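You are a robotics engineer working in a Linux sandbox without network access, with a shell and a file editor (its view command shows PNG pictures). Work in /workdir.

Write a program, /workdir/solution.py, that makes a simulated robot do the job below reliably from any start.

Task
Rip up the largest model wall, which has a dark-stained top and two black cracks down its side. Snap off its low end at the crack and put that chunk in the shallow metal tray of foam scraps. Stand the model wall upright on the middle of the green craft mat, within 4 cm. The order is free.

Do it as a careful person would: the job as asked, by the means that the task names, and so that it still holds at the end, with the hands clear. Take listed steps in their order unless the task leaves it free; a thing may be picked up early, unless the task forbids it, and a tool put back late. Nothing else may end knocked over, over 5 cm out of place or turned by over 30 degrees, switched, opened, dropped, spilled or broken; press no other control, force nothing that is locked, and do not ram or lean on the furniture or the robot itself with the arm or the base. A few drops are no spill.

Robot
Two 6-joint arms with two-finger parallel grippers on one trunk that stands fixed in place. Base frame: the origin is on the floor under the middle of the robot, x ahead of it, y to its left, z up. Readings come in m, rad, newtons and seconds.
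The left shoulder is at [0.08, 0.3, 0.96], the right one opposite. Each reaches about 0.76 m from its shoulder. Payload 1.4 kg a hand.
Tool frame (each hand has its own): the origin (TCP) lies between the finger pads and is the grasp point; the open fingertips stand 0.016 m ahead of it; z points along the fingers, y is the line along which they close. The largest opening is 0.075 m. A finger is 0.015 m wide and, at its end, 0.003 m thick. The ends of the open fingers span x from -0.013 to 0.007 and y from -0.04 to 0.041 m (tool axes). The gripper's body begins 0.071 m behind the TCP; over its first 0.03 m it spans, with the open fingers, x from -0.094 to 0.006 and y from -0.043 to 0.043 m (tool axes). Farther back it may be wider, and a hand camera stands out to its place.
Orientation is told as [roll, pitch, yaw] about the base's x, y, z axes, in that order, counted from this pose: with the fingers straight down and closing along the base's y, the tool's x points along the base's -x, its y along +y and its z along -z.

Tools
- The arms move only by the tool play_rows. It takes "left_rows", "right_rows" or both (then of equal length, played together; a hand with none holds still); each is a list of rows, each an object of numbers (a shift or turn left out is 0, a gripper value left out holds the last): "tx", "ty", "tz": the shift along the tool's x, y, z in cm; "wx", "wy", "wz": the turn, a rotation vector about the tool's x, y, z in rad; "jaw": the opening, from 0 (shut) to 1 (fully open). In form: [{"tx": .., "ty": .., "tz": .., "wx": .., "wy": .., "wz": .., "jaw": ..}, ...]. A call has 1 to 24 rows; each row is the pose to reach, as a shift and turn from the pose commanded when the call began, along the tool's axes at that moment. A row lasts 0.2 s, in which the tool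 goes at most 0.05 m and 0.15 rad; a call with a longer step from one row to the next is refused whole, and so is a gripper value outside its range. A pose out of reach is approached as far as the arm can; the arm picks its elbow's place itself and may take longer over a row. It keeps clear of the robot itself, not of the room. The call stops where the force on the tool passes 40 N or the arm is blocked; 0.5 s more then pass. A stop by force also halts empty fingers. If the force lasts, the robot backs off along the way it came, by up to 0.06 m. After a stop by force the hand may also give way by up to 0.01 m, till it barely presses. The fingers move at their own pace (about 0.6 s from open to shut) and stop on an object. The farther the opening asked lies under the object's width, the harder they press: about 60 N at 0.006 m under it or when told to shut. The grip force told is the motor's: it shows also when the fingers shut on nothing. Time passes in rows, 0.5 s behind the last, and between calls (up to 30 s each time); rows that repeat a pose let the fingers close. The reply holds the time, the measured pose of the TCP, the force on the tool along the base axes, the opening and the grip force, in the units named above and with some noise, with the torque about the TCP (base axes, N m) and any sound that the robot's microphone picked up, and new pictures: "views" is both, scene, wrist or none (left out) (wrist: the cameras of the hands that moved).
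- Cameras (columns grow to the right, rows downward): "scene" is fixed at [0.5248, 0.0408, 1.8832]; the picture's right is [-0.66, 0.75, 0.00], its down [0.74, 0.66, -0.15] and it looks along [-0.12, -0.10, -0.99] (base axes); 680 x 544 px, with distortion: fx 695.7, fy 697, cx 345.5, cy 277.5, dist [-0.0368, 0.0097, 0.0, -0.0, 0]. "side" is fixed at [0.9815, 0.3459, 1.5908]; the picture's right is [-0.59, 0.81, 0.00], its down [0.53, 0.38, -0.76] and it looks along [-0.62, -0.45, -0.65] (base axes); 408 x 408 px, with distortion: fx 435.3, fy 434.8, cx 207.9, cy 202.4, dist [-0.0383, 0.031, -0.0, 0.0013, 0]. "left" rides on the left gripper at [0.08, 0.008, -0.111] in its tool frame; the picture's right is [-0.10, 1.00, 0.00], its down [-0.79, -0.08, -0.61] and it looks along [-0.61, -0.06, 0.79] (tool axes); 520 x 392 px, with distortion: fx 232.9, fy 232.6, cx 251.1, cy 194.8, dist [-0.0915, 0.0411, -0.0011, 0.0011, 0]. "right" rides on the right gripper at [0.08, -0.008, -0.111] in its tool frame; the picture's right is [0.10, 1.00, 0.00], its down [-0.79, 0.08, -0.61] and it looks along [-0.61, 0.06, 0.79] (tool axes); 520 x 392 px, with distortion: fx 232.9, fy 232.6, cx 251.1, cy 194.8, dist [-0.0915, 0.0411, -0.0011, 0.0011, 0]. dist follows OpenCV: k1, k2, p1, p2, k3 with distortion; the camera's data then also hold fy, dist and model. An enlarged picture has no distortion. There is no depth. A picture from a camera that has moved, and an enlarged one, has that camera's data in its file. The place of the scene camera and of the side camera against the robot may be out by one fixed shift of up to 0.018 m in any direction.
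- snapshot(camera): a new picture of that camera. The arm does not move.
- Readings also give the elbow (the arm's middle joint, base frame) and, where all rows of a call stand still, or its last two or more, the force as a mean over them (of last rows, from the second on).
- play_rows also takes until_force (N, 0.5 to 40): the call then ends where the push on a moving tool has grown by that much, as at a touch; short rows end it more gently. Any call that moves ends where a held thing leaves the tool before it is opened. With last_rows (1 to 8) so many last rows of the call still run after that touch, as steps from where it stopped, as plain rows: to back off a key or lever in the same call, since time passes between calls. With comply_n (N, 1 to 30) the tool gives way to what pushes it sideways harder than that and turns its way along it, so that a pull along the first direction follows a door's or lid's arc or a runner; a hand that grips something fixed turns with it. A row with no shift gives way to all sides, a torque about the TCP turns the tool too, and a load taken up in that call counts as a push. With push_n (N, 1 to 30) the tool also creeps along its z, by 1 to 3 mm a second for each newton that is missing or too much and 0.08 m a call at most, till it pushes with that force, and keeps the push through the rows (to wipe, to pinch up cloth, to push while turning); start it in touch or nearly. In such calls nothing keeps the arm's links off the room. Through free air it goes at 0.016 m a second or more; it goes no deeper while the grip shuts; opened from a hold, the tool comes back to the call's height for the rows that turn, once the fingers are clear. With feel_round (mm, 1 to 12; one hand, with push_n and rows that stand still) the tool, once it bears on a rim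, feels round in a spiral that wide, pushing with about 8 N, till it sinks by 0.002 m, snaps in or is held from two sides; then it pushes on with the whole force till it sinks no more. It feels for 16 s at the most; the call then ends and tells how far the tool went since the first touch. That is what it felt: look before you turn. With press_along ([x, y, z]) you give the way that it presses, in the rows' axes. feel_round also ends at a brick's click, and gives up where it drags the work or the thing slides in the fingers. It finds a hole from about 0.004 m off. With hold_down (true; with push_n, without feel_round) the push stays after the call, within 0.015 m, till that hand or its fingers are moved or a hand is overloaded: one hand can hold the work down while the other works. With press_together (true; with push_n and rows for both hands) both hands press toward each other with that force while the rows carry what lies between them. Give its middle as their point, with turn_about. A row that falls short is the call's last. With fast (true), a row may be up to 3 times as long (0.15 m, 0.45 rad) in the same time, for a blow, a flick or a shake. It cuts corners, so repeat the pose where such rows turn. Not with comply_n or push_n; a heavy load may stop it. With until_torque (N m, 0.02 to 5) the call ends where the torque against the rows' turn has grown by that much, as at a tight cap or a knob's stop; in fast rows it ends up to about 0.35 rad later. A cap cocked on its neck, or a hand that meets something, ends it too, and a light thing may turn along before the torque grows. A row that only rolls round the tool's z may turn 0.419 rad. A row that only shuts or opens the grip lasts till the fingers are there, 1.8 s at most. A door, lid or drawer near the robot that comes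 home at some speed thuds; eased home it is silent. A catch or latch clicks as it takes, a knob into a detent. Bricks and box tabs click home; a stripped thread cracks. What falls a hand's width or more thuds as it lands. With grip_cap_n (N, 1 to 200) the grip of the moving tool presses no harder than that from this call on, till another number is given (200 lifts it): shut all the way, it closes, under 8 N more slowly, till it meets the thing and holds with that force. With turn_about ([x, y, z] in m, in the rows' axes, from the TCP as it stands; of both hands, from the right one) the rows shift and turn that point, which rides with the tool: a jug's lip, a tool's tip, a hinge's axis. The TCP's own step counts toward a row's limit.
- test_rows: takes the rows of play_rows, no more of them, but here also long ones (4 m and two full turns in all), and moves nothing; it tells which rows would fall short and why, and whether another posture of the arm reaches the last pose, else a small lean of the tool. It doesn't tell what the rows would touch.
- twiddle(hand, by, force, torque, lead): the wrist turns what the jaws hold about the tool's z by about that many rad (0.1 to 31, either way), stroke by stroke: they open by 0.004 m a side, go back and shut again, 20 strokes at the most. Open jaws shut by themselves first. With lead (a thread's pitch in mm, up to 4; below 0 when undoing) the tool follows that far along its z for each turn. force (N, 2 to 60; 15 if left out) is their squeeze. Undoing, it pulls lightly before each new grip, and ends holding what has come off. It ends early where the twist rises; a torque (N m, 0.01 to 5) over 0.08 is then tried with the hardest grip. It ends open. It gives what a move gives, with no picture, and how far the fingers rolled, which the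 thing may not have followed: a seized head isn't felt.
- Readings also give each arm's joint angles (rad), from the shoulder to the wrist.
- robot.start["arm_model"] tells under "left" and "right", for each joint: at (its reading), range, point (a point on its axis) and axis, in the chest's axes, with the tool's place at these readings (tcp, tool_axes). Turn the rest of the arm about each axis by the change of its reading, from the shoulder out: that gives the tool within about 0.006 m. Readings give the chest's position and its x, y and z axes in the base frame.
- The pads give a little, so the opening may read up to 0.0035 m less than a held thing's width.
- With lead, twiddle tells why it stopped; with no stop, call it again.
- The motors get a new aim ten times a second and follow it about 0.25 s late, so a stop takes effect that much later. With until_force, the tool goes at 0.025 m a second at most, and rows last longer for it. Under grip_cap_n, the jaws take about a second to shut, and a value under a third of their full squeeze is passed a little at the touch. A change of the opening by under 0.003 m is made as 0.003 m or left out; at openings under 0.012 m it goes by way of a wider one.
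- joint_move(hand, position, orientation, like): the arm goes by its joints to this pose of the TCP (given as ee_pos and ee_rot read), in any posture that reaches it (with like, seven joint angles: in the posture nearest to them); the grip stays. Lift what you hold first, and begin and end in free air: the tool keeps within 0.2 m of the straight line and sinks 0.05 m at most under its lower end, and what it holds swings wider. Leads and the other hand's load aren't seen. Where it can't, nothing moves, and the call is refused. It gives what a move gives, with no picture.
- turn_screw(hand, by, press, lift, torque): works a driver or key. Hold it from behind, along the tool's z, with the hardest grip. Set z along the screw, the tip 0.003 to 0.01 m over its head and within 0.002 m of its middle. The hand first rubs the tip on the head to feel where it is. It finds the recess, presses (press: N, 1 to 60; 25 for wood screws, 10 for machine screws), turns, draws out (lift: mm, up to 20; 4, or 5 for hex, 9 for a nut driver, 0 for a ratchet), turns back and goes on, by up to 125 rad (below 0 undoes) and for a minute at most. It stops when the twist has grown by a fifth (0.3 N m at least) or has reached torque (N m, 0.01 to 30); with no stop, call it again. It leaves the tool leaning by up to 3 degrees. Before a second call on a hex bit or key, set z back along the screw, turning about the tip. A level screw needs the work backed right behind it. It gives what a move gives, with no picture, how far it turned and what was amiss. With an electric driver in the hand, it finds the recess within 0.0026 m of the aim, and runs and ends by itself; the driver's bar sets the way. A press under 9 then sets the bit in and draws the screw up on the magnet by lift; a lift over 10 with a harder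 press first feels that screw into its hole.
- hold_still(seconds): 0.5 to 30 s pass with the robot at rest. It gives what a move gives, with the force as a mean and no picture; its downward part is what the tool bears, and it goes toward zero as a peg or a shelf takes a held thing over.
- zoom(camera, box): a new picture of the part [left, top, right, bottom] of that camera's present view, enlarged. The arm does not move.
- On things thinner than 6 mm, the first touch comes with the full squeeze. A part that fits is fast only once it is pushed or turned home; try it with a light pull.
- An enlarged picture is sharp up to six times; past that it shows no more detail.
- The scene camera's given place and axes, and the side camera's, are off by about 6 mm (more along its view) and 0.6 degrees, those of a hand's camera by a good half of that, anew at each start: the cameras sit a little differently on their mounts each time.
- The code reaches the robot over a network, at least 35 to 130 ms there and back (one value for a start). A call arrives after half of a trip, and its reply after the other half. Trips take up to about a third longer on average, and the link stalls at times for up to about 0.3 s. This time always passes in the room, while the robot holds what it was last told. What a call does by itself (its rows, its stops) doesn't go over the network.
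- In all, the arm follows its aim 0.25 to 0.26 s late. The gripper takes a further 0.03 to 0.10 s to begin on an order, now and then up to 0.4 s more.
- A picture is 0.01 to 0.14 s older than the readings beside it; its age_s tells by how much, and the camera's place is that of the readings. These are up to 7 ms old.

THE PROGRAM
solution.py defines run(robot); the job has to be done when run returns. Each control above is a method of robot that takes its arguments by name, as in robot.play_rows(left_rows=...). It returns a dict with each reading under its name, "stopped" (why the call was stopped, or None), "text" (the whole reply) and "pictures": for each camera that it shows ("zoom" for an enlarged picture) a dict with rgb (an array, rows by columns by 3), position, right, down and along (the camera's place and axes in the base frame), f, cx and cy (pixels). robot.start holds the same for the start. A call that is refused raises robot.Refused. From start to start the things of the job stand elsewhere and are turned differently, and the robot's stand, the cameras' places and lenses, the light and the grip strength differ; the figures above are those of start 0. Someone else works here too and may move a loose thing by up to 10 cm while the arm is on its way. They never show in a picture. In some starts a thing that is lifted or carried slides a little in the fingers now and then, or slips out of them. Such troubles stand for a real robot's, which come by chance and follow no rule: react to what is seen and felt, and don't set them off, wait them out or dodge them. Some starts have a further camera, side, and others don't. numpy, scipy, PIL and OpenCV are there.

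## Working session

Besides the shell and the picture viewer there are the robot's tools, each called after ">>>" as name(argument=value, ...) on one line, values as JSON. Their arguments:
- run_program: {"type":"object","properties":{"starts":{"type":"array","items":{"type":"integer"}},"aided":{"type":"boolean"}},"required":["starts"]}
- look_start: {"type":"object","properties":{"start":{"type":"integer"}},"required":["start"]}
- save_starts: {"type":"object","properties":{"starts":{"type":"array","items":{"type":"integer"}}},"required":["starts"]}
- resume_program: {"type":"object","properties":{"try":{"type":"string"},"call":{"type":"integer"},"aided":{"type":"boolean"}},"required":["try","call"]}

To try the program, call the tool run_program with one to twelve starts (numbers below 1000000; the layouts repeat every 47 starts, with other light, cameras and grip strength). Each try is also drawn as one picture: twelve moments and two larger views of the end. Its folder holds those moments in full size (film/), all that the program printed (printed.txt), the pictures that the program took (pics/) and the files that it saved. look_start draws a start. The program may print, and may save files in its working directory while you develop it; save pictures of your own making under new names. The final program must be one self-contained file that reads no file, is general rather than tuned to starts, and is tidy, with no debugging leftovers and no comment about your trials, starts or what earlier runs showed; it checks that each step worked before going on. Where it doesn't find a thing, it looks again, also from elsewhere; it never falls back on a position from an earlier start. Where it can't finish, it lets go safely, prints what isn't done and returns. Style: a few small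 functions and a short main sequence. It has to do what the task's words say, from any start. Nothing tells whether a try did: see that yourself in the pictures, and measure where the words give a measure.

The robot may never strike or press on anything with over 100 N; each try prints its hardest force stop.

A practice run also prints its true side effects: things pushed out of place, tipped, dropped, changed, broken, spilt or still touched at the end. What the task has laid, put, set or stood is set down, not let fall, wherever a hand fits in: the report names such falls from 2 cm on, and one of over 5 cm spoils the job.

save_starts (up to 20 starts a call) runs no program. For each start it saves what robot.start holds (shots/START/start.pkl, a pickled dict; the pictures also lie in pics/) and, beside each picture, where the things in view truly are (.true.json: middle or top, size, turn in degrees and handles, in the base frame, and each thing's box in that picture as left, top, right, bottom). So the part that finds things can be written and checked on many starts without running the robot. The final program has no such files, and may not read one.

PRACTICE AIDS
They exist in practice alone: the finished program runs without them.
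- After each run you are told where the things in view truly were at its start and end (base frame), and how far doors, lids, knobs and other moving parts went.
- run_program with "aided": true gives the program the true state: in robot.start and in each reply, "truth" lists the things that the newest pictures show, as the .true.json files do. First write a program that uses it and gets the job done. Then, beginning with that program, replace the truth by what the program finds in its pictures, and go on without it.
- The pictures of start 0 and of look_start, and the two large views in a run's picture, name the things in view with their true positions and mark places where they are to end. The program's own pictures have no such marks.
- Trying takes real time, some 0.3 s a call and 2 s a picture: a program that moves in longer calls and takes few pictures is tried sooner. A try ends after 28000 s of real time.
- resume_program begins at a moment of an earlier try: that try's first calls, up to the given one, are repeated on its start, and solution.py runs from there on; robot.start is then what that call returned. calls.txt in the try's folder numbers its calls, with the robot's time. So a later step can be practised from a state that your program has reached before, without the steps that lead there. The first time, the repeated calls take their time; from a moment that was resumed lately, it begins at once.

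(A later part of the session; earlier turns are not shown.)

>>> resume_program(try="011_start7", call=77, aided=true)

```text
start 7: the program ran to its end; ended at 188 s after 109 calls; force stops 0; side effects: wall is still touched; wall/end is still touched; picture: runs/020_start7/film.png
truly, at the start (base frame, m): cracked wall end middle [0.607, -0.113, 0.88], turned -168.0 degrees; scrap tray middle [0.585, 0.242, 0.871], turned 6.0 degrees; model wall middle [0.544, -0.125, 0.895], turned -168.0 degrees; middle of the craft mat top [0.662, -0.154, 0.863], turned 90.0 degrees; dryer heat switch middle [0.581, -0.324, 0.902], slid to 0.01 (shut 0.0, open 0.02); red paint brush middle [0.459, -0.132, 0.867], turned 91.0 degrees; black paint bottle middle [0.5, 0.35, 0.909], turned 65.0 degrees; lid middle [0.5, 0.35, 0.953], turned 65.0 degrees; white paint bottle middle [0.508, 0.408, 0.909], turned 77.0 degrees; lid middle [0.508, 0.408, 0.953], turned 77.0 degrees; foam offcut middle [0.549, 0.248, 0.869], turned -84.0 degrees; grey paint bottle middle [0.5, 0.466, 0.909], turned 89.0 degrees; hair dryer middle [0.637, -0.369, 0.9], turned 6.0 degrees; lid middle [0.5, 0.466, 0.953], turned 89.0 degrees; foam offcut middle [0.557, 0.219, 0.869], turned -84.0 degrees; umber paint bottle middle [0.508, 0.524, 0.909], turned 101.0 degrees
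truly, at the end (base frame, m): cracked wall end middle [0.485, 0.02, 0.913], turned -88.0 degrees; scrap tray middle [0.585, 0.242, 0.871], turned 6.0 degrees; model wall middle [0.488, -0.045, 0.926], turned -88.0 degrees; middle of the craft mat top [0.662, -0.154, 0.863], turned 90.0 degrees; long palette middle [0.543, 0.084, 0.864], turned 90.0 degrees; red paint brush middle [0.459, -0.132, 0.867], turned 91.0 degrees; square palette middle [0.598, 0.012, 0.864], turned 90.0 degrees; rinse tin middle [0.678, 0.065, 0.901], turned 90.0 degrees; craft mat middle [0.662, -0.154, 0.861], turned 90.0 degrees; foam offcut middle [0.557, 0.219, 0.869], turned -84.0 degrees; foam offcut middle [0.549, 0.248, 0.869], turned -84.0 degrees; foam offcut middle [0.626, 0.235, 0.869], turned -84.0 degrees; dryer heat switch middle [0.581, -0.324, 0.902], slid to 0.01 (shut 0.0, open 0.02); blue mop brush middle [0.786, -0.11, 0.868], turned 94.0 degrees; black paint bottle middle [0.5, 0.35, 0.909], turned 65.0 degrees; lid middle [0.5, 0.35, 0.953], turned 65.0 degrees
truly, parts that move: dryer heat switch slides from 0 (shut) to 20 (open) mm: 10 at the start, 10 to 10 on the way, 10 at the end
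   closed (0.0, 1, 1, np.float64(66.0))
probe first 0.0367 0.67 (0.0, 1, 2, np.float64(65.6))
   closed (0.0, 1, 1, np.float64(65.8))
probe slam 0.0364 0.65 (0.0, 1, 1, np.float64(65.6))
   closed (0.0, 2, 2, np.float64(66.6))
probe slam 0.0367 0.56 (0.0, 2, 2, np.float64(66.8))
 skew [ 0.22  0.1  -0.43] [-1.  2.  1.] 0.0421 0.0364
   closed (0.0, 1, 1, np.float64(65.9))
probe skew 0.0364 0.57 (0.0, 1, 2, np.float64(65.8))
!!!!!! skew [ 0.04 -0.03  0.28] [1. 2. 1.] 0.0418 0.0364
   closed (0.0, 2, 2, np.float64(65.8))
probe skew 0.0364 0.65 (0.0, 2, 2, np.float64(66.6))
 roll [-0.72  0.01  0.09] [0. 4. 2.] 0.0364 0.0364
 roll [-1.33  0.06  0.17] [1. 6. 2.] 0.0364 0.0364
 roll [-1.96  0.19  0.27] [2. 7. 2.] 0.0364 0.0364
 roll [-2.38  0.03  0.38] [2. 8. 1.] 0.0371 0.0371
 roll [-2.34 -0.    0.55] [3. 6. 2.] 0.0389 0.0371
   closed (0.0, 2, 2, np.float64(66.5))
probe roll 0.0367 0.64 (0.0, 1, 1, np.float64(65.5))
 roll [ 1.14  0.06 -0.08] [-1. -9. -0.] 0.0367 0.0364
 roll [ 1.37  0.19 -0.01] [-0. -5.  1.] 0.0367 0.0364
! roll [ 1.79  0.28 -0.13] [ 2. -3.  2.] 0.0367 0.0364
! roll [ 1.8   0.22 -0.15] [ 2. -1.  2.] 0.0367 0.0364
! roll [ 1.67  0.23 -0.22] [ 1. -1.  1.] 0.0367 0.0364
   closed (1.0, 4, 5, np.float64(66.5))
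probe roll 0.0364 0.69 (0.0, 3, 2, np.float64(66.4))
```

```bash
cd /workdir && sed -n 1,31p runs/011_start7/printed.txt | cut -c1-130; grep -E "bend|rel" runs/009_start22/printed.txt | head -12 | cut -c1-120
```

```text
mat 0.51 [ 675 -135  863] [ 0  0 96]
wall 0.97 [ 562 -114  863] [   0    0 -168]
plan right [ 0 45  0  0]
   cal right 0.84 [-5.5   0.5  -3.75]
  right eye 0.60 [487 -84 899] [  -7  -18 -148]
Trouble: the wall is not where it was
mat 0.51 [ 675 -135  863] [ 0  0 96]
   cal right 0.85 [-5.25  0.25 -3.5 ]
   cal left 0.89 [-4.25  5.   -0.75]
wall 0.97 [ 562 -114  863] [   0    0 -168]
plan right [ 0 45  0  0]
  right eye 0.91 [ 553 -114  882] [   1    5 -169]
wall 0.97 [ 562 -114  863] [   0    0 -168]
  right eye 0.91 [ 553 -113  883] [   0    5 -168]
  right eye 0.89 [ 548 -113  882] [   0    5 -167]
  grip 0.0364 [-0.2 -0.2 -1.3] offset [-13.7   1.1  19.4]
   sink [ 0.   0.  -0.3] [0.2, -0.4, 4.0]
wall 0.97 [515 -33 863] [  0   0 -89]
  right eye 0.89 [512 -28 872] [  8   2 -89]
  right eye 0.87 [507 -25 871] [  8   2 -88]
  grip 0.0364 [0.3 1.1 2.2] offset [-7.6  8.4  8.3]
   cal left 0.89 [-4.    4.75 -0.5 ]
  left eye 0.86 [495 -51 862] [ -3  -3 -88]
  left eye 0.85 [499 -49 865] [ -2  -3 -87]
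      rel [-100   -1   77] [ 0  0 -1]
  left eye 0.82 [499 -49 864] [ -3  -3 -88]
      rel [-88  -2  55] [1 0 1]
  left eye 0.80 [500 -50 866] [ -3  -4 -88]
      rel [-84  -1  37] [0 1 0]
  left eye 0.80 [498 -50 866] [ -4  -5 -91]
      rel [-78  -1  21] [1 0 2]
      rel [-99.5  21.7  80.9] [-6.   4.3  2.9]
      rel [-89.9  14.4  73. ] [-0.9  0.1 -0.7]
      rel [-82.1   8.8  53.9] [-0.4 -0.2 -0.4]
      rel [-78.    4.1  35.5] [0.1 0.7 0.7]
      rel [-73.3   2.1  20.9] [ 1.2 -0.   1.4]
  bend 5 0.0361 0.0367 -0.56 0.38 [5.4, -1.2, 3.2]
  bend 10 0.0361 0.0364 -1.05 0.75 [4.7, -0.2, 3.0]
  bend 15 0.0364 0.0367 -1.46 1.18 [5.1, -0.4, 2.0]
  bend 20 0.0367 0.0367 -1.75 1.54 [5.9, -0.3, 2.1]
  bend 25 0.0364 0.0367 -0.12 0.01 [2.9, -2.7, 0.8]
  bend 30 0.0364 0.0367 -0.11 -0.08 [4.0, -3.1, 2.3]
```

```bash
cd /workdir && ls . dev runs && cat dev/build.sh && cat dev/head.py && wc dev/model.txt && cat dev/body.py
```

```text
.:
dev
pics
runs
shots
solution.py
start0

dev:
a.png
arm.py
b.png
body.py
body_v1.py
body_v2.py
build.sh
c.png
d.png
e.png
exp1.py
exp2.py
exp3.py
exp4.py
exp5.py
exp6.py
exp7.py
f.png
finger.py
head.py
job1.py
job2.py
job3.py
kin.py
mkmodel.py
model.txt
reach.py
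reach2.py
reg.pkl
sfm.pkl
sfm.py
sheet.py
sheet0.png
sheet1.png
sheet2.png
sheet3.png
sheet4.png
sheet5.png
sheet6.png
sheet7.png
show.py
sides.py
skin.pkl
skin.py
summ.py
t_mat.py
t_off.py
t_patch.py
t_plan.py
t_planmove.py
t_rect.py
t_rim.py
t_tips.py
t_tips2.py
t_wait.py
t_wall.py
tmp.png
tour.py
truth.py
views.py
vision.py

runs:
004_start1
004_start4
005_start21
006_start1
006_start11
006_start17
006_start26
006_start3
006_start40
007_start17
008_start1
009_start0
009_start1
009_start11
009_start22
010_start0
010_start1
011_start1
011_start11
011_start17
011_start7
012_start7
013_start7
014_start7
015_start7
016_start11
017_start11
018_start7
019_start7
020_start7
cd /workdir; cat dev/head.py dev/model.txt dev/body.py dev/job3.py > solution.py; python3 -c "import solution"
"""Snap the low end off the model wall, put it in the scrap tray, stand the wall on the mat's middle."""
import contextlib
import itertools

import cv2
import numpy as np
from scipy.ndimage import gaussian_filter, map_coordinates
from scipy.optimize import least_squares
from scipy.spatial.transform import Rotation

MAT_Z, MAT_SIZE = 0.863, (0.60, 0.45)
TRAY_FLOOR, TRAY_RIM, TRAY_SIZE = 0.864, 0.881, (0.12, 0.085)

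# The wall's frame: origin under its middle, x towards the high end, z up. PROFILE (mm) runs from
# the foot of the low end over the top; STAINS and RELIEF (mm + 4) chart that strip.
PROFILE = np.array([(-71, 0), (-68, 16), (-62, 30), (-41, 44), (-22, 52), (16, 58), (46, 53), (58, 46)])
  28  100 1708 dev/model.txt
# Outline of a fingertip (tool frame, mm, y counted from the pad): from, to, way into the finger.
FINGERTIP = [((6, 0, 15.5), (-2, 0, 16), (0, 1, 0)), ((-3, -0.2, 15), (-25, 0.6, -6), (0, 1, 0)),
             ((7, 3.5, 14), (7, 6, 0), (0, -1, 0)), ((7.4, 0.8, 16.4), (7.4, 1.8, 16.4), (-0.7, 0, -0.7))]
FINGERS_DOWN = np.diag([-1.0, 1.0, -1.0])
UP = np.array([0.0, 0.0, 1.0])
deg = np.radians


class Mishap(Exception):
    """A step did not go as it should."""


def check(condition, trouble):
    if not condition:
        raise Mishap(trouble)


# ---------------------------------------------------------------- geometry

def rot(vector):
    return cv2.Rodrigues(np.array(vector, float))[0]


def rotvec(R):
    return Rotation.from_matrix(R).as_rotvec()


def frame(R, p):
    T = np.eye(4)
    T[:3, :3], T[:3, 3] = R, p
    return T


def moved(T, shift):
    return frame(T[:3, :3], T[:3, 3] + shift)


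def turned(T, vector, about):
    return frame(rot(vector), about - rot(vector) @ about) @ T


def carry(T, points):
    return np.asarray(points) @ T[:3, :3].T + T[:3, 3]


def unit(v):
    return v / np.linalg.norm(v, axis=-1, keepdims=True)


def gap(A, B):
    return np.linalg.norm(A[:3, 3] - B[:3, 3])


def yaw_of(T):
    return np.arctan2(T[1, 0], T[0, 0]) % (2 * np.pi)


def apart(a, b):
    return abs((a - b + np.pi) % (2 * np.pi) - np.pi)


def standing(place, yaw):
    return frame(rot(yaw * UP), [place[0], place[1], MAT_Z])


def tool_pose(point, camera_side, tilt, lean=0.0):
    """Hand with its camera towards the heading camera_side, tilted back over that camera."""
    return frame(rot((camera_side - np.pi) * UP) @ rot([lean, 0, 0]) @ rot([0, -tilt, 0]) @ FINGERS_DOWN, point)


def over(hand, height):
    """The pose from which the hand comes down that height, slantwise in the plane of its fingers."""
    across, along = hand[:3, 1], hand[:3, 2]
    way = unit(UP - across * across[2]) - along
    return moved(hand, height * way / way[2])


def waypoints(A, B, step, turn):
    """Poses from A to B; the hand swings round with its camera on the robot's side."""
    shift, swing = B[:3, 3] - A[:3, 3], (yaw_of(B) - yaw_of(A)) * UP
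    tip = rotvec(rot(-swing) @ B[:3, :3] @ A[:3, :3].T)
    n = int(max(np.linalg.norm(shift) / step, (np.linalg.norm(swing) + np.linalg.norm(tip)) / turn)) + 1
    return [frame(rot(swing * t) @ rot(tip * t) @ A[:3, :3], A[:3, 3] + shift * t) for t in np.arange(1, n + 1) / n]


# ---------------------------------------------------------------- vision

def best(scored):
    return max(scored, key=lambda item: item[0])


def blur(image, sigma):
    return cv2.GaussianBlur(image, (0, 0), sigma, borderType=cv2.BORDER_REFLECT)


def pixel(pic, points):
    d = (points - pic["position"]) @ np.c_[pic["right"], pic["down"], pic["along"]]
    p = d[..., :2] / np.maximum(d[..., 2:], 1e-3)
    k1, k2 = pic.get("dist", (0, 0))[:2]
    r2 = np.minimum((p ** 2).sum(-1, keepdims=True), 2)
    return p * (1 + k1 * r2 + k2 * r2 ** 2) * [pic["f"], pic.get("fy", pic["f"])] + [pic["cx"], pic["cy"]]


def sample(image, pic, points):
    """Image values at a grid of points in space; NaN outside the picture."""
    return cv2.remap(image, pixel(pic, points).astype(np.float32), None, cv2.INTER_LINEAR,
                     borderValue=(np.nan,) * 4)


def shades(pic, near, grain):
    """Log brightness, smoothed to a grain given in metres at the point near."""
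    grey = cv2.cvtColor(pic["rgb"], cv2.COLOR_RGB2GRAY).astype(np.float32)
    return blur(np.log(grey + 12), max(0.3, pic["f"] * grain / np.linalg.norm(near - pic["position"])))


def chart(text, scale):
    return np.array([[scale.index(c) for c in line[1:-1]] for line in text.strip().splitlines()], float)


def wall_skin():
    """Points, normals and brightness of the wall's top and low end."""
    shade, relief = -chart(STAINS, " .:-=+*%#@"), chart(RELIEF, "0123456789") - 4
    rows, cols = shade.shape
    run = np.r_[0, np.cumsum(np.linalg.norm(np.diff(PROFILE, axis=0), axis=1))]
    x, z = (np.interp(np.linspace(1, run[-1], cols), run, c) for c in PROFILE.T)
    dx, dz = (gaussian_filter(np.gradient(c), 2) for c in (x, z))
    normal = np.stack([-dz, 0 * x, dx], -1) / np.hypot(dx, dz)[:, None]
    at = np.meshgrid(*(np.linspace(0, a - 1, b) for a, b in zip(relief.shape, shade.shape)), indexing="ij")
    points = np.stack(np.broadcast_arrays(x, np.linspace(-17, 17, rows)[:, None], z), -1)
    return (points + map_coordinates(relief, at, order=1)[..., None] * normal) / 1000, normal, shade


def facing(pic, T, skin):
    """How squarely the camera sees each point of the skin."""
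    points, normal, _ = skin
    return np.clip((unit(pic["position"] - carry(T, points)) * (normal @ T[:3, :3].T)).sum(-1) - 0.15, 0, 0.6)


def search(pic, poses, reach, skin, cell=0.0025, half=40):
    """Slide the skin over the picture in each of the poses; gives the shifted poses, best first."""
    points, _, shade = skin
    middle, eye, side = points.mean((0, 1)), pic["position"], 2 * half + 1
    centre = carry(poses[0], middle)
    ray = unit(centre - eye)
    across = unit(np.cross(pic["down"], ray))
    axes = np.array([across, np.cross(ray, across)])
    n = int(reach / cell) + half
    plane = centre + np.stack(np.meshgrid(*[np.arange(-n, n + 1) * cell] * 2), -1) @ axes
    image = sample(shades(pic, centre, 0.4 * cell), pic, plane)
    seen, image = np.isfinite(image).astype(np.float32), np.nan_to_num(image)
    image = (image - blur(image, 3.5) / (blur(seen, 3.5) + 1e-6)) * seen
    found = []
    for T in poses:
        T = moved(T, centre - carry(T, middle))
        rays, weight = carry(T, points) - eye, facing(pic, T, skin)
        flat = rays / (rays @ ray)[..., None] @ axes.T * np.linalg.norm(centre - eye) / cell
        cells = (np.clip(np.round(flat).astype(int) + half, 0, side - 1) @ [1, side]).ravel()
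        mask, pattern = (np.bincount(cells, v.ravel(), side ** 2).reshape(side, side).astype(np.float32)
                         for v in (weight, weight * shade))
        pattern, mask = pattern / (mask + 1e-6), np.minimum(mask, 0.5)
        pattern -= blur(pattern * mask, 3.5) / (blur(mask, 3.5) + 1e-6)
        energy = (cv2.filter2D(image ** 2, -1, mask) + 0.002 * mask.sum()) * (pattern ** 2 * mask).sum()
        score = (cv2.filter2D(image, -1, pattern * mask) / np.sqrt(energy + 1e-9))[half:-half, half:-half]
        i, j = np.unravel_index(score.argmax(), score.shape)
        way = plane[i + half, j + half] - eye
        found.append((score[i, j], moved(T, eye + way * (centre[2] - eye[2]) / way[2] - centre)))
    return [T for _, T in sorted(found, key=lambda f: -f[0])]


def fit(pic, T, spread, skin):
    """Refine a pose that may be off by spread (three shifts, three turns); gives likeness and pose."""
    points, _, shade = skin
    centre = carry(T, points.mean((0, 1)))
    image, spread, p = shades(pic, centre, 0.0007), np.array(spread), np.zeros(6)

    def pose(p):
        return moved(turned(T, p[3:] * spread[3:], centre), p[:3] * spread[:3])

    def detail(values):
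        sharp, broad = (blur(values * weight, s) / (blur(weight, s) + 1e-6) for s in (fine, 4.5))
        d = ((sharp - broad) * np.sqrt(weight)).ravel()
        return d / (np.linalg.norm(d) + 1e-9)

    def misfit(p):
        u, v = pixel(pic, carry(pose(p), points)).transpose(2, 0, 1)
        values = map_coordinates(image, [v, u], order=1, mode="nearest", output=float)
        return np.r_[detail(values) - model, 0.03 * p]

    for fine in (1.8, 0.6):
        weight = facing(pic, pose(p), skin) * np.isfinite(sample(image, pic, carry(pose(p), points)))
        model = detail(shade)
        p = least_squares(misfit, p, max_nfev=15, ftol=1e-4).x
    return (1 - 0.5 * (misfit(p)[:-6] ** 2).sum()) * min(1, weight.sum() / 100), pose(p)


def plan_view(pic, centre, half, cell):
    """The picture as seen from straight above, on the centre's level: grid points and log colours."""
    steps = np.arange(-half, half, cell)
    grid = np.stack(np.broadcast_arrays(centre[0] + steps[None, :], centre[1] + steps[:, None], centre[2]), -1)
    grain = 0.4 * pic["f"] * cell / np.linalg.norm(pic["position"] - grid.mean((0, 1)))
    return grid, sample(blur(np.log(pic["rgb"].astype(np.float32) + 10), grain), pic, grid)


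def rectangle(size, corner, cell, yaw):
    """Signed distance, in cells, from a rounded rectangle; negative inside."""
    n = int(np.hypot(*size) / 2 / cell) + 6
    xy = np.stack(np.meshgrid(*[np.arange(-n, n + 1) * cell] * 2), -1)
    q = np.abs(xy @ rot(yaw * UP)[:2, :2]) - (np.array(size) / 2 - corner)
    return (np.linalg.norm(np.maximum(q, 0), axis=-1) + np.minimum(q.max(-1), 0) - corner) / cell


def correlate(image, kernel):
    return cv2.filter2D(np.nan_to_num(image), -1, kernel, borderType=cv2.BORDER_CONSTANT)


def best_place(grid, score_at, yaws):
    """The score and pose where score_at(yaw) peaks."""
    scores = ((score_at(yaw), yaw) for yaw in yaws)
    return best((score.max(), frame(rot(yaw * UP), grid.reshape(-1, 3)[score.argmax()])) for score, yaw in scores)


def see_mat(pic, cell=0.005):
    """The mat is the rectangle of its size that covers the most green and the least else."""
    grid, view = plan_view(pic, (0.6, -0.15, MAT_Z), 0.6, cell)
    green = view @ np.float32([-0.62, 1, -0.38])
    low, high = np.nanpercentile(green, [25, 85])
    vote = np.clip((green - (low + high) / 2) / (0.25 * (high - low)), -1, 1) * cell ** 2 / np.prod(MAT_SIZE)
    return best_place(grid, lambda yaw: correlate(vote, np.clip(0.5 - rectangle(MAT_SIZE, 0, cell, yaw), 0, 1)),
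                      deg(np.arange(0, 180, 1.5)))


def see_tray(pic, near, reach, yaws, cell=0.002):
    """The tray is a rounded rectangle with a bright rim, bluer within than without."""
    grid, view = plan_view(pic, near, reach + 0.08, cell)
    ridge = np.tanh((view[..., 2] - blur(view[..., 2], 2)) / 0.12)
    slopes = np.array(np.gradient(blur(view @ np.float32([-0.8, 0, 1]), 1.5))) / 0.027
    slopes /= np.maximum(1, np.hypot(*slopes))

    def score_at(yaw):
        distance = rectangle(TRAY_SIZE, 0.011, cell, yaw)
        rim, edge = (np.maximum(0, 1 - np.abs(distance + inset)) for inset in (0.75, 0))
        outline = sum(correlate(s, n * edge) for s, n in zip(slopes, np.gradient(-distance)))
        return (correlate(ridge, rim) / rim.sum() + outline / edge.sum()) / 2

    return best_place(grid, score_at, yaws)


def camera_shift(pics, hand, opening):
    """How far the fingertips appear from where they are read, in the tool frame."""
    t, points, inward = np.linspace(0, 1, 16)[:, None], [], []
    for side in (-1, 1):
        for a, b, n in np.array(FINGERTIP) / 1000 * [1, side, 1]:
            points.append(a + t * (b - a) + [0, side * opening / 2, 0])
            inward.append(0 * t + n)
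    points, inward, shift = np.vstack(points), np.vstack(inward), np.zeros(3)
    image = np.mean([shades(pic, pic["position"] + 0.15 * pic["along"], 0.0003) for pic in pics], 0)
    for step, n, span in ((0.001, 14, 1.0), (0.00025, 6, 0.5)):
        tries = shift + np.stack(np.meshgrid(*[np.arange(-n, n + 1) * step] * 3), -1).reshape(-1, 1, 3)
        outer, inner = (sample(image, pics[-1], carry(hand, points + tries + k * inward)) for k in (-span, span))
        contrast = np.tanh(3 * np.nan_to_num(outer - inner)).mean(-1)
        shift = tries[contrast.argmax(), 0]
    return contrast.max(), shift


# ---------------------------------------------------------------- arms

class Arm:
    """One arm: its kinematics, the pose last commanded (aim) and the latest readings."""

    def __init__(self, robot, side, readings):
        self.robot, self.side, self.readings = robot, side, readings
        model, joints = readings["arm_model"][side], [0, 1, 3, 4, 5, 6]
        chest = frame(np.array(readings["chest axes"]).T, readings["chest position"])
        self.rest = np.array(model["at"])[joints]
        self.low, self.high = np.array(model["range"])[joints].T
        self.points = carry(chest, np.array(model["point"])[joints])
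        self.axes = unit(np.array(model["axis"])[joints] @ chest[:3, :3].T)
        self.tool = chest @ frame(Rotation.from_matrix(np.array(model["tool_axes"]).T).as_matrix(), model["tcp"])
        self.aim = self.pose
        self.finger_views, self.eye_shift = [readings["pictures"][side]], np.zeros(3)
        self.offset = np.zeros(3)  # from where the fixed camera sees a thing to where this arm finds it

    @property
    def pose(self):
        turn = Rotation.from_euler("xyz", self.readings[self.side + "_ee_rot"]).as_matrix()
        return frame(turn @ FINGERS_DOWN, self.readings[self.side + "_ee_pos"])

    @property
    def opening(self):
        return self.readings[self.side + "_gripper_width"]

    def slack(self, goal):
        """The least room (rad) that any joint has left at the goal; negative if out of reach."""
        q = self.rest
        for _ in range(30):
            T, points, axes = np.eye(4), [], []
            for axis, point, angle in zip(self.axes, self.points, q - self.rest):
                points.append(carry(T, point))
                axes.append(T[:3, :3] @ axis)
                T = T @ turned(np.eye(4), axis * angle, point)
            T = T @ self.tool
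            miss = np.r_[goal[:3, 3] - T[:3, 3], 0.2 * cv2.Rodrigues(goal[:3, :3] @ T[:3, :3].T)[0].ravel()]
            if np.linalg.norm(miss) < 0.001:
                return np.min(np.minimum(q - self.low, self.high - q) - [0, 0, 0.3, 0, 0, 0])
            J = np.c_[np.cross(axes, T[:3, 3] - points), 0.2 * np.array(axes)].T
            step = J.T @ np.linalg.solve(J @ J.T + 1e-4 * np.eye(6), miss)
            q = np.clip(q + step * min(1, 0.5 / np.abs(step).max()), self.low, self.high)
        return -1.0

    def above(self, goal, height):
        """A pose over the goal, leaned towards the shoulder as far as the arm needs to reach it."""
        hand = over(goal, height)
        axis = unit(np.cross(UP, self.points[0] - hand[:3, 3]))
        leaned = [turned(hand, angle * axis, hand[:3, 3]) for angle in deg([0, 5, 10, 15, 20])]
        return next((T for T in leaned if self.slack(T) > 0.08), leaned[-1])

    def play(self, path, jaw=None, **options):
        for i in range(0, len(path), 24):
            shifts = [np.linalg.inv(self.aim) @ T for T in path[i:i + 24]]
            rows = [dict(zip(("tx", "ty", "tz", "wx", "wy", "wz"), np.r_[100 * D[:3, 3], rotvec(D[:3, :3])].tolist()),
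                         **({} if jaw is None else {"jaw": jaw})) for D in shifts]
            reply = self.robot.play_rows(**{self.side + "_rows": rows}, **options)
            self.readings.update(reply)
            self.aim = self.aim @ shifts[-1]
            lag = gap(self.aim, self.pose)
            if reply["stopped"] or "out of reach" in reply["text"] or lag > 0.025: print('   !!', self.side, (self.pose[:3, 3] - self.aim[:3, 3]).round(3), self.readings[self.side + '_force'], [l[:200] for l in reply["text"].splitlines() if 'reach' in l or 'stopped' in l])  # DEBUG
            if reply["stopped"] or "out of reach" in reply["text"]:
                self.aim = self.pose
            check(not reply["stopped"], f"the {self.side} arm was stopped: {reply['stopped']}")
            check(lag < 0.03 or options, f"the {self.side} arm does not get where it is sent")

    def go(self, *goals, step=0.02, turn=0.12, jaw=None):
        path = [self.aim]
        for goal in goals:
            path += waypoints(path[-1], goal, step, turn)
        self.play(path[1:], jaw)

    def settle(self, goal, within):
        """Go to the goal and make up for the joints' friction until the hand is read there."""
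        self.go(goal, step=0.012)
        for _ in range(6):
            aim = frame(goal[:3, :3] @ self.pose[:3, :3].T @ self.aim[:3, :3],
                        self.aim[:3, 3] + goal[:3, 3] - self.pose[:3, 3])
            if gap(self.pose, goal) < within or gap(aim, goal) > 0.02:
                return
            self.go(aim, step=0.012)

    def grip(self, jaw):
        self.play([self.aim], jaw)

    def touch_down(self):
        """Sink until what the hand holds rests on something."""
        for _ in range(6):
            before = self.pose
            self.play([self.aim] * 6, push_n=2, press_along=(-UP @ self.aim[:3, :3]).tolist())
            print('   sink', ((self.pose[:3, 3] - before[:3, 3]) * 1e3).round(1), self.readings[self.side + '_force'])  # DEBUG
            self.aim = moved(self.aim, (self.pose[2, 3] - self.aim[2, 3]) * UP)
            if before[2, 3] - self.pose[2, 3] < 0.004:
                return

    def park(self):
        goal = tool_pose([0.30, 0.36 if self.side == "left" else -0.36, 1.03], np.pi, deg(25))
        if gap(self.aim, goal) > 0.03:
            rise = max(0, 0.99 - self.pose[2, 3])
            self.go(over(self.aim, min(rise, CLEAR)), self.above(self.aim, rise))
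            self.go(goal, step=0.04, jaw=1)

    def look(self):
        """A picture from the hand's camera, placed so that it agrees with the fingertips."""
        self.readings.update(self.robot.snapshot(camera=self.side))
        pic = self.readings["pictures"][self.side]
        if len(self.finger_views) < 4 and self.opening > 0.073:
            self.finger_views.append(pic)
            if len(self.finger_views) > 2:
                clarity, shift = camera_shift(self.finger_views, self.pose, self.opening)
                print(f'   cal {self.side} {clarity:.2f}', shift * 1e3)  # DEBUG
                self.eye_shift = shift if clarity > 0.6 else self.eye_shift
        return dict(pic, position=pic["position"] - self.pose[:3, :3] @ self.eye_shift)
```

```bash
cd /workdir && cat dev/job3.py
```

```text
# ---------------------------------------------------------------- the job

HOVER, CLEAR, LIFT = 0.08, 0.045, 0.035
SPOT, SPOT_YAW = np.array([-0.145, 0.10, 0]), deg(272)
MIDDLE = np.array([0.003, 0.004, 0])
FLAT = (0.01, 0.01, 0.0005, 0.01, 0.01, 0.15)
FREE = (0.015, 0.015, 0.015, 0.05, 0.05, 0.1)
# Tin, cord, dryer, bottles, small wall and cup: x and y from the mat's middle, radius, height.
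CLUTTER = np.array([(0.016, 0.219, 0.03, 0.077), (-0.03, -0.09, 0.06, 0.03), (-0.072, -0.165, 0.025, 0.05),
                    (-0.03, -0.27, 0.08, 0.075), (-0.16, 0.535, 0.05, 0.1), (-0.04, 0.53, 0.05, 0.06),
                    (0.09, 0.41, 0.04, 0.08)])
# The hand's camera and the lowest corners of its body: place in the tool frame, radius.
HAND_PARTS = np.array([(0.08, 0, -0.111, 0.022), (0.006, 0.043, -0.071, 0.005), (0.006, -0.043, -0.071, 0.005)])
CARRY = (0.005, 0, 0.043)
TIPPED = turned(np.eye(4), [deg(8), 0, 0], np.array([0, -0.018, 0]))
HOLD = moved(TIPPED @ tool_pose([0.025, 0, 0.038], 0, deg(45)), [0, 0.002, 0])
PINCH = tool_pose([-0.0775, 0, 0.021], np.pi, deg(45))


def show(tag, T):  # DEBUG
    print(tag, (T[:3, 3] * 1e3).round().astype(int), np.degrees(Rotation.from_matrix(T[:3, :3]).as_euler('xyz')).round().astype(int))  # DEBUG


class Job:
    """The arms and what is known about the bench."""

    def __init__(self, robot):
        self.robot, self.skin, self.readings = robot, wall_skin(), dict(robot.start)
        self.arms = self.right, self.left = Arm(robot, "right", self.readings), Arm(robot, "left", self.readings)
        self.mat = None
        self.snapped = self.has_chunk = False


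def views(job):
    """Pictures of the bench from one place after another, with the arms out of the way."""
    free = [job.right] if job.has_chunk else job.arms
    for arm in free:
        arm.park()
    for camera in ("scene", "side"):
        if camera in job.robot.start["pictures"]:
            yield job.robot.snapshot(camera=camera)["pictures"][camera]
    for arm, y in zip(free, (-0.12, 0.12)):
        arm.go(tool_pose([0.38, y, 1.03], np.pi, deg(25)), step=0.04)
        pic = arm.look()
        arm.park()
        yield pic


def find(job, name, see, enough):
    for pic in views(job):
        score, pose = see(pic)
        show(f'{name} {score:.2f}', pose)  # DEBUG
        if score > enough:
            return pose
    raise Mishap(f"the {name} is not in sight")


def find_wall(job):
    def see(pic):
        poses = search(pic, [standing(job.mat + [-0.05, 0.08, 0], a) for a in deg(np.arange(0, 360, 6))], 0.3, job.skin)
        return best(fit(pic, T, FLAT, job.skin) for T in poses[:5])

    return find(job, "wall", see, 0.7)


def find_tray(job):
    near = np.r_[job.mat[:2] + [-0.05, 0.39], TRAY_RIM]
    return find(job, "tray", lambda pic: see_tray(pic, near, 0.2, deg(np.arange(0, 180, 4))), 0.68)


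def eye_wall(job, arm, wall, reach=0):
    """The wall's pose as this arm's camera sees it."""
    pic = arm.look()
    if reach:
        wall = search(pic, [wall @ frame(rot(a * UP), 0) for a in (0, -0.1, 0.1)], reach, job.skin)[0]
    score, wall = fit(pic, wall, FREE, job.skin)
    show(f'  {arm.side} eye {score:.2f}', wall)  # DEBUG
    check(score > 0.6, "the wall is not where it was")
    return wall


def eye_tray(arm, tray):
    """The tray's pose as this arm's camera sees it."""
    pic, yaws = arm.look(), yaw_of(tray) + deg(np.arange(-9, 10, 3))
    score, tray = best(see_tray(pic, tray[:3, 3] + dz * UP, 0.04, yaws) for dz in np.arange(-0.021, 0.022, 0.003))
    show(f'  tray eye {score:.2f}', tray)  # DEBUG
    check(score > 0.48, "the tray is not where it was")
    return tray


def holds(arm):
    return 0.03 < arm.opening < 0.041


def take_wall(job, arm, wall, grasp):
    """Grip the wall that the fixed camera saw."""
    for confirmed in (False, True):
        arm.go(arm.above(moved(wall @ grasp, arm.offset), HOVER), step=0.04)
        seen = eye_wall(job, arm, moved(wall, arm.offset), 0.05)
        if confirmed or gap(seen, moved(wall, arm.offset)) < 0.02:
            break
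        check(gap(find_wall(job), wall) < 0.005, "the wall has been moved")
        arm.offset = seen[:3, 3] - wall[:3, 3]

    def goal():
        return frame(rot(yaw_of(seen) * UP) @ grasp[:3, :3], carry(seen, grasp[:3, 3]))

    arm.go(over(goal(), CLEAR))
    seen = eye_wall(job, arm, seen)
    arm.offset = seen[:3, 3] - wall[:3, 3]
    arm.settle(goal(), 0.004)
    arm.grip(0)
    print('  grip', arm.opening, ((arm.pose[:3, 3] - goal()[:3, 3]) * 1e3).round(1), 'offset', (arm.offset * 1e3).round(1))  # DEBUG
    check(holds(arm), "the fingers missed the wall")


def can(job, arm, hand):
    """Whether the arm reaches this pose with its hand clear of the tall things round the mat."""
    parts = carry(hand, HAND_PARTS[:, :3]) - job.mat
    beside = np.linalg.norm(parts[:, None, :2] - CLUTTER[:, :2], axis=-1) - CLUTTER[:, 2]
    room = np.maximum(beside, parts[:, 2:] - CLUTTER[:, 3]) - HAND_PARTS[:, 3:]
    hand = moved(hand, arm.offset)
    return room.min() > 0.01 and arm.slack(hand) > 0.15 and arm.slack(moved(hand, CLEAR * UP)) > 0.05


def plan_move(job, wall, goal):
    """The arm, its grasp on the wall and the hand's last pose that leave the wall most nearly at the goal."""
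    options = []
    for arm, side, tilt in itertools.product(job.arms, (0, np.pi), deg([15, 30, 45, 55])):
        # The wall squares itself to fingers that close on it a little askew or leaning.
        askew = sorted(itertools.product(deg([0, 12, -12]), deg([0, 10, -10, 20, -20, 30, -30])), key=np.linalg.norm)
        takes = ((np.hypot(*off), tool_pose(CARRY, side + off[0], tilt, off[1])) for off in askew)
        puts = ((abs(miss), standing(goal[:3, 3], yaw_of(goal) + miss) @ tool_pose(CARRY, side, tilt))
                for miss in sorted(deg(np.arange(-180, 180, 10)), key=abs))
        take = next((option for option in takes if can(job, arm, wall @ option[1])), None)
        put = take and next((option for option in puts if can(job, arm, option[1])), None)
        if put:
            cost = 2 * (put[0] > 0) + put[0] + 4 * take[0] + 0.1 * abs(tilt - deg(35)) + (arm is job.left)
            options.append((-cost, arm, take[1], put[1], np.degrees([side, tilt, take[0], put[0]]).round().astype(int)))
    check(options, "the wall is out of reach")
    print('plan', best(options)[1].side, best(options)[4])  # DEBUG
    return best(options)[1:4]


def carry_path(start, end):
    """Up, across and down; the hand turns on the half of the way that is nearer to the robot."""
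    far = start if start[0, 3] > end[0, 3] else end
    halfway = frame(far[:3, :3], (start[:3, 3] + end[:3, 3]) / 2)
    return [moved(T, LIFT * UP) for T in (start, halfway, end)]


def stand_wall(job, goal, leeway):
    """Pick and place the wall until it is seen standing at the goal; gives its pose."""
    for _ in range(5):
        wall = find_wall(job)
        if gap(wall, goal) < 0.016 and apart(yaw_of(wall), yaw_of(goal)) < leeway:
            return wall
        arm, grasp, put = plan_move(job, wall, goal)
        take_wall(job, arm, wall, grasp)
        put = moved(put, arm.offset)
        arm.go(*carry_path(arm.pose, put), moved(put, 0.008 * UP), step=0.015, turn=0.1)
        check(holds(arm), "the wall slipped out of the fingers")
        arm.touch_down()
        arm.grip(0.9)
    raise Mishap("the wall does not come to stand in its place")


def pinch_low_end(job, arm, wall, depth, heights):
    """Come down on the low end in short steps, looking after each, and shut the fingers on it."""
    pinch = moved(PINCH, [depth, 0, 0])
    for height in heights:
        arm.settle(over(wall @ pinch, height), 0.0015 if height < 0.02 else 0.004)
        wall = eye_wall(job, arm, wall)
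        show('      rel', np.linalg.inv(wall) @ arm.pose @ frame(PINCH[:3, :3].T, 0))  # DEBUG
        if height == 0.03:
            arm.grip(0.75)
        if (np.abs((np.linalg.inv(wall) @ arm.pose - pinch)[:3, 3]) < (0.0015, 0.003, 0.003)).all():
            break
    arm.grip(0)
    return wall


def bend(job, wall, way):
    """Swing the pinched end about an edge of the crack until it gives; tells whether it came away."""
    arm, start = job.left, job.left.aim
    for angle in deg([5, 10, 15, 20, 25, 30]):
        arm.go(turned(start, way * angle * UP, carry(wall, [-0.059, -way * 0.018, 0.02])), turn=0.05)
        strain = way * (job.readings["right_moment"][2] - job.readings["left_moment"][2]) / 2
        print('  bend', round(np.degrees(way * angle)), arm.opening, job.right.opening, round(strain, 2), rel(job))  # DEBUG
        if strain < 0.35 and angle > deg(12):
            span = gap(arm.pose, job.right.pose)
            arm.go(moved(arm.aim, -0.028 * wall[:3, 0] + 0.008 * UP), step=0.01)
            print('  pulled', arm.opening, round(gap(arm.pose, job.right.pose) - span, 4))  # DEBUG
            if gap(arm.pose, job.right.pose) > span + 0.012:
                return holds(arm)
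            break
    arm.go(start, turn=0.05)
    return False


def rel(job):  # DEBUG
    if 'truth' in job.robot.start:  # DEBUG
        t = {t['name']: t for t in job.robot.snapshot(camera='left')['truth']}  # DEBUG
        a, b = t.get('model wall'), t.get('cracked wall end')  # DEBUG
        return (b['yaw'] - a['yaw']) if a and b else None  # DEBUG


def snap_off_end(job):
    """snap the low end off the wall"""
    job.mat = find(job, "mat", see_mat, 0.25)[:3, 3]
    for arm in job.arms:
        arm.look()
    wall = stand_wall(job, standing(job.mat + SPOT, SPOT_YAW), deg(12))
    take_wall(job, job.right, wall, HOLD)
    left, wall = job.left, wall @ TIPPED
    left.go(*(left.above(moved(wall @ PINCH, left.offset), height) for height in (0.11, HOVER)), step=0.04)
    seen = eye_wall(job, left, moved(wall, left.offset), 0.05)
    depth, heights = 0, (0.055, 0.03, 0.015, 0, 0, 0, 0)
    for way in (1, 1, 1, 1):
        seen = pinch_low_end(job, left, seen, depth, heights)
        if holds(left) and bend(job, seen, way):
            break
        depth += -0.0025 if holds(left) else 0.0025
        heights = (0, 0, 0, 0)
        left.grip(0.75)
    else:
        raise Mishap("the low end does not come off")
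    left.offset = seen[:3, 3] - wall[:3, 3]
    job.snapped = job.has_chunk = True
    job.skin = tuple(part[..., 18:, :] if part.shape[-1] == 3 else part[:, 18:] for part in job.skin)
    job.right.grip(0.9)


def put_chunk_in_tray(job):
    """put the chunk in the tray"""
    arm = job.left
    check(job.snapped and holds(arm), "there is no chunk in the hand")
    height = MAT_Z + arm.offset[2] + 0.026 + LIFT
    waiting = tool_pose(np.r_[job.mat[:2] + arm.offset[:2] + [-0.15, 0.24], height], np.pi, deg(45))
    arm.go(moved(arm.aim, (height - arm.aim[2, 3]) * UP), waiting, step=0.015, turn=0.1)
    tray = find_tray(job)
    ways = sorted(itertools.product(deg(np.arange(170, 271, 10)), deg([25, 35, 45])),
                  key=lambda way: abs(np.sin(way[0] - yaw_of(tray))) + way[1])
    goals = (tool_pose(np.r_[tray[:2, 3], TRAY_FLOOR + 0.026] + rot(side * UP) @ [0.012, 0, 0], side, tilt) for side, tilt in ways)
    goal = next((goal for goal in goals if can(job, arm, goal)), None)
    check(goal is not None, "the tray is out of reach")
    show('tray goal', goal)  # DEBUG
    arm.go(moved(goal, arm.offset + LIFT * UP), step=0.015, turn=0.1)
    goal = moved(goal, eye_tray(arm, moved(tray, arm.offset))[:3, 3] - tray[:3, 3])
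    arm.go(moved(goal, 0.025 * UP))
    arm.settle(moved(goal, 0.012 * UP), 0.003)
    check(holds(arm), "the chunk slipped out of the fingers")
    arm.touch_down()
    arm.grip(0.62)
    job.has_chunk = False


def stand_on_middle(job):
    """stand the wall on the middle of the mat"""
    stand_wall(job, standing(job.mat + MIDDLE, np.pi), np.pi)


def let_go(job, keep_chunk):
    job.has_chunk = job.has_chunk and keep_chunk and holds(job.left)
    arms = [job.right] if job.has_chunk else [job.left, job.right]
    for arm in arms:
        with contextlib.suppress(Mishap, job.robot.Refused):
            if 0.005 < arm.opening < 0.055:
                arm.touch_down()
        with contextlib.suppress(Mishap, job.robot.Refused):
            arm.grip(0.8 if arm.opening < 0.06 else 1)
    for arm in arms:
        with contextlib.suppress(Mishap, job.robot.Refused):
            arm.park()


def run(robot):
    job = Job(robot)
    for step in (snap_off_end, put_chunk_in_tray, stand_on_middle):
        for tries_left in (3, 2, 1, 0):
            try:
                step(job)
                break
            except (Mishap, robot.Refused) as trouble:
                print(f"Trouble: {trouble}")
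                let_go(job, keep_chunk=tries_left > 0)
        else:
            print(f"Not done: {step.__doc__}")
```

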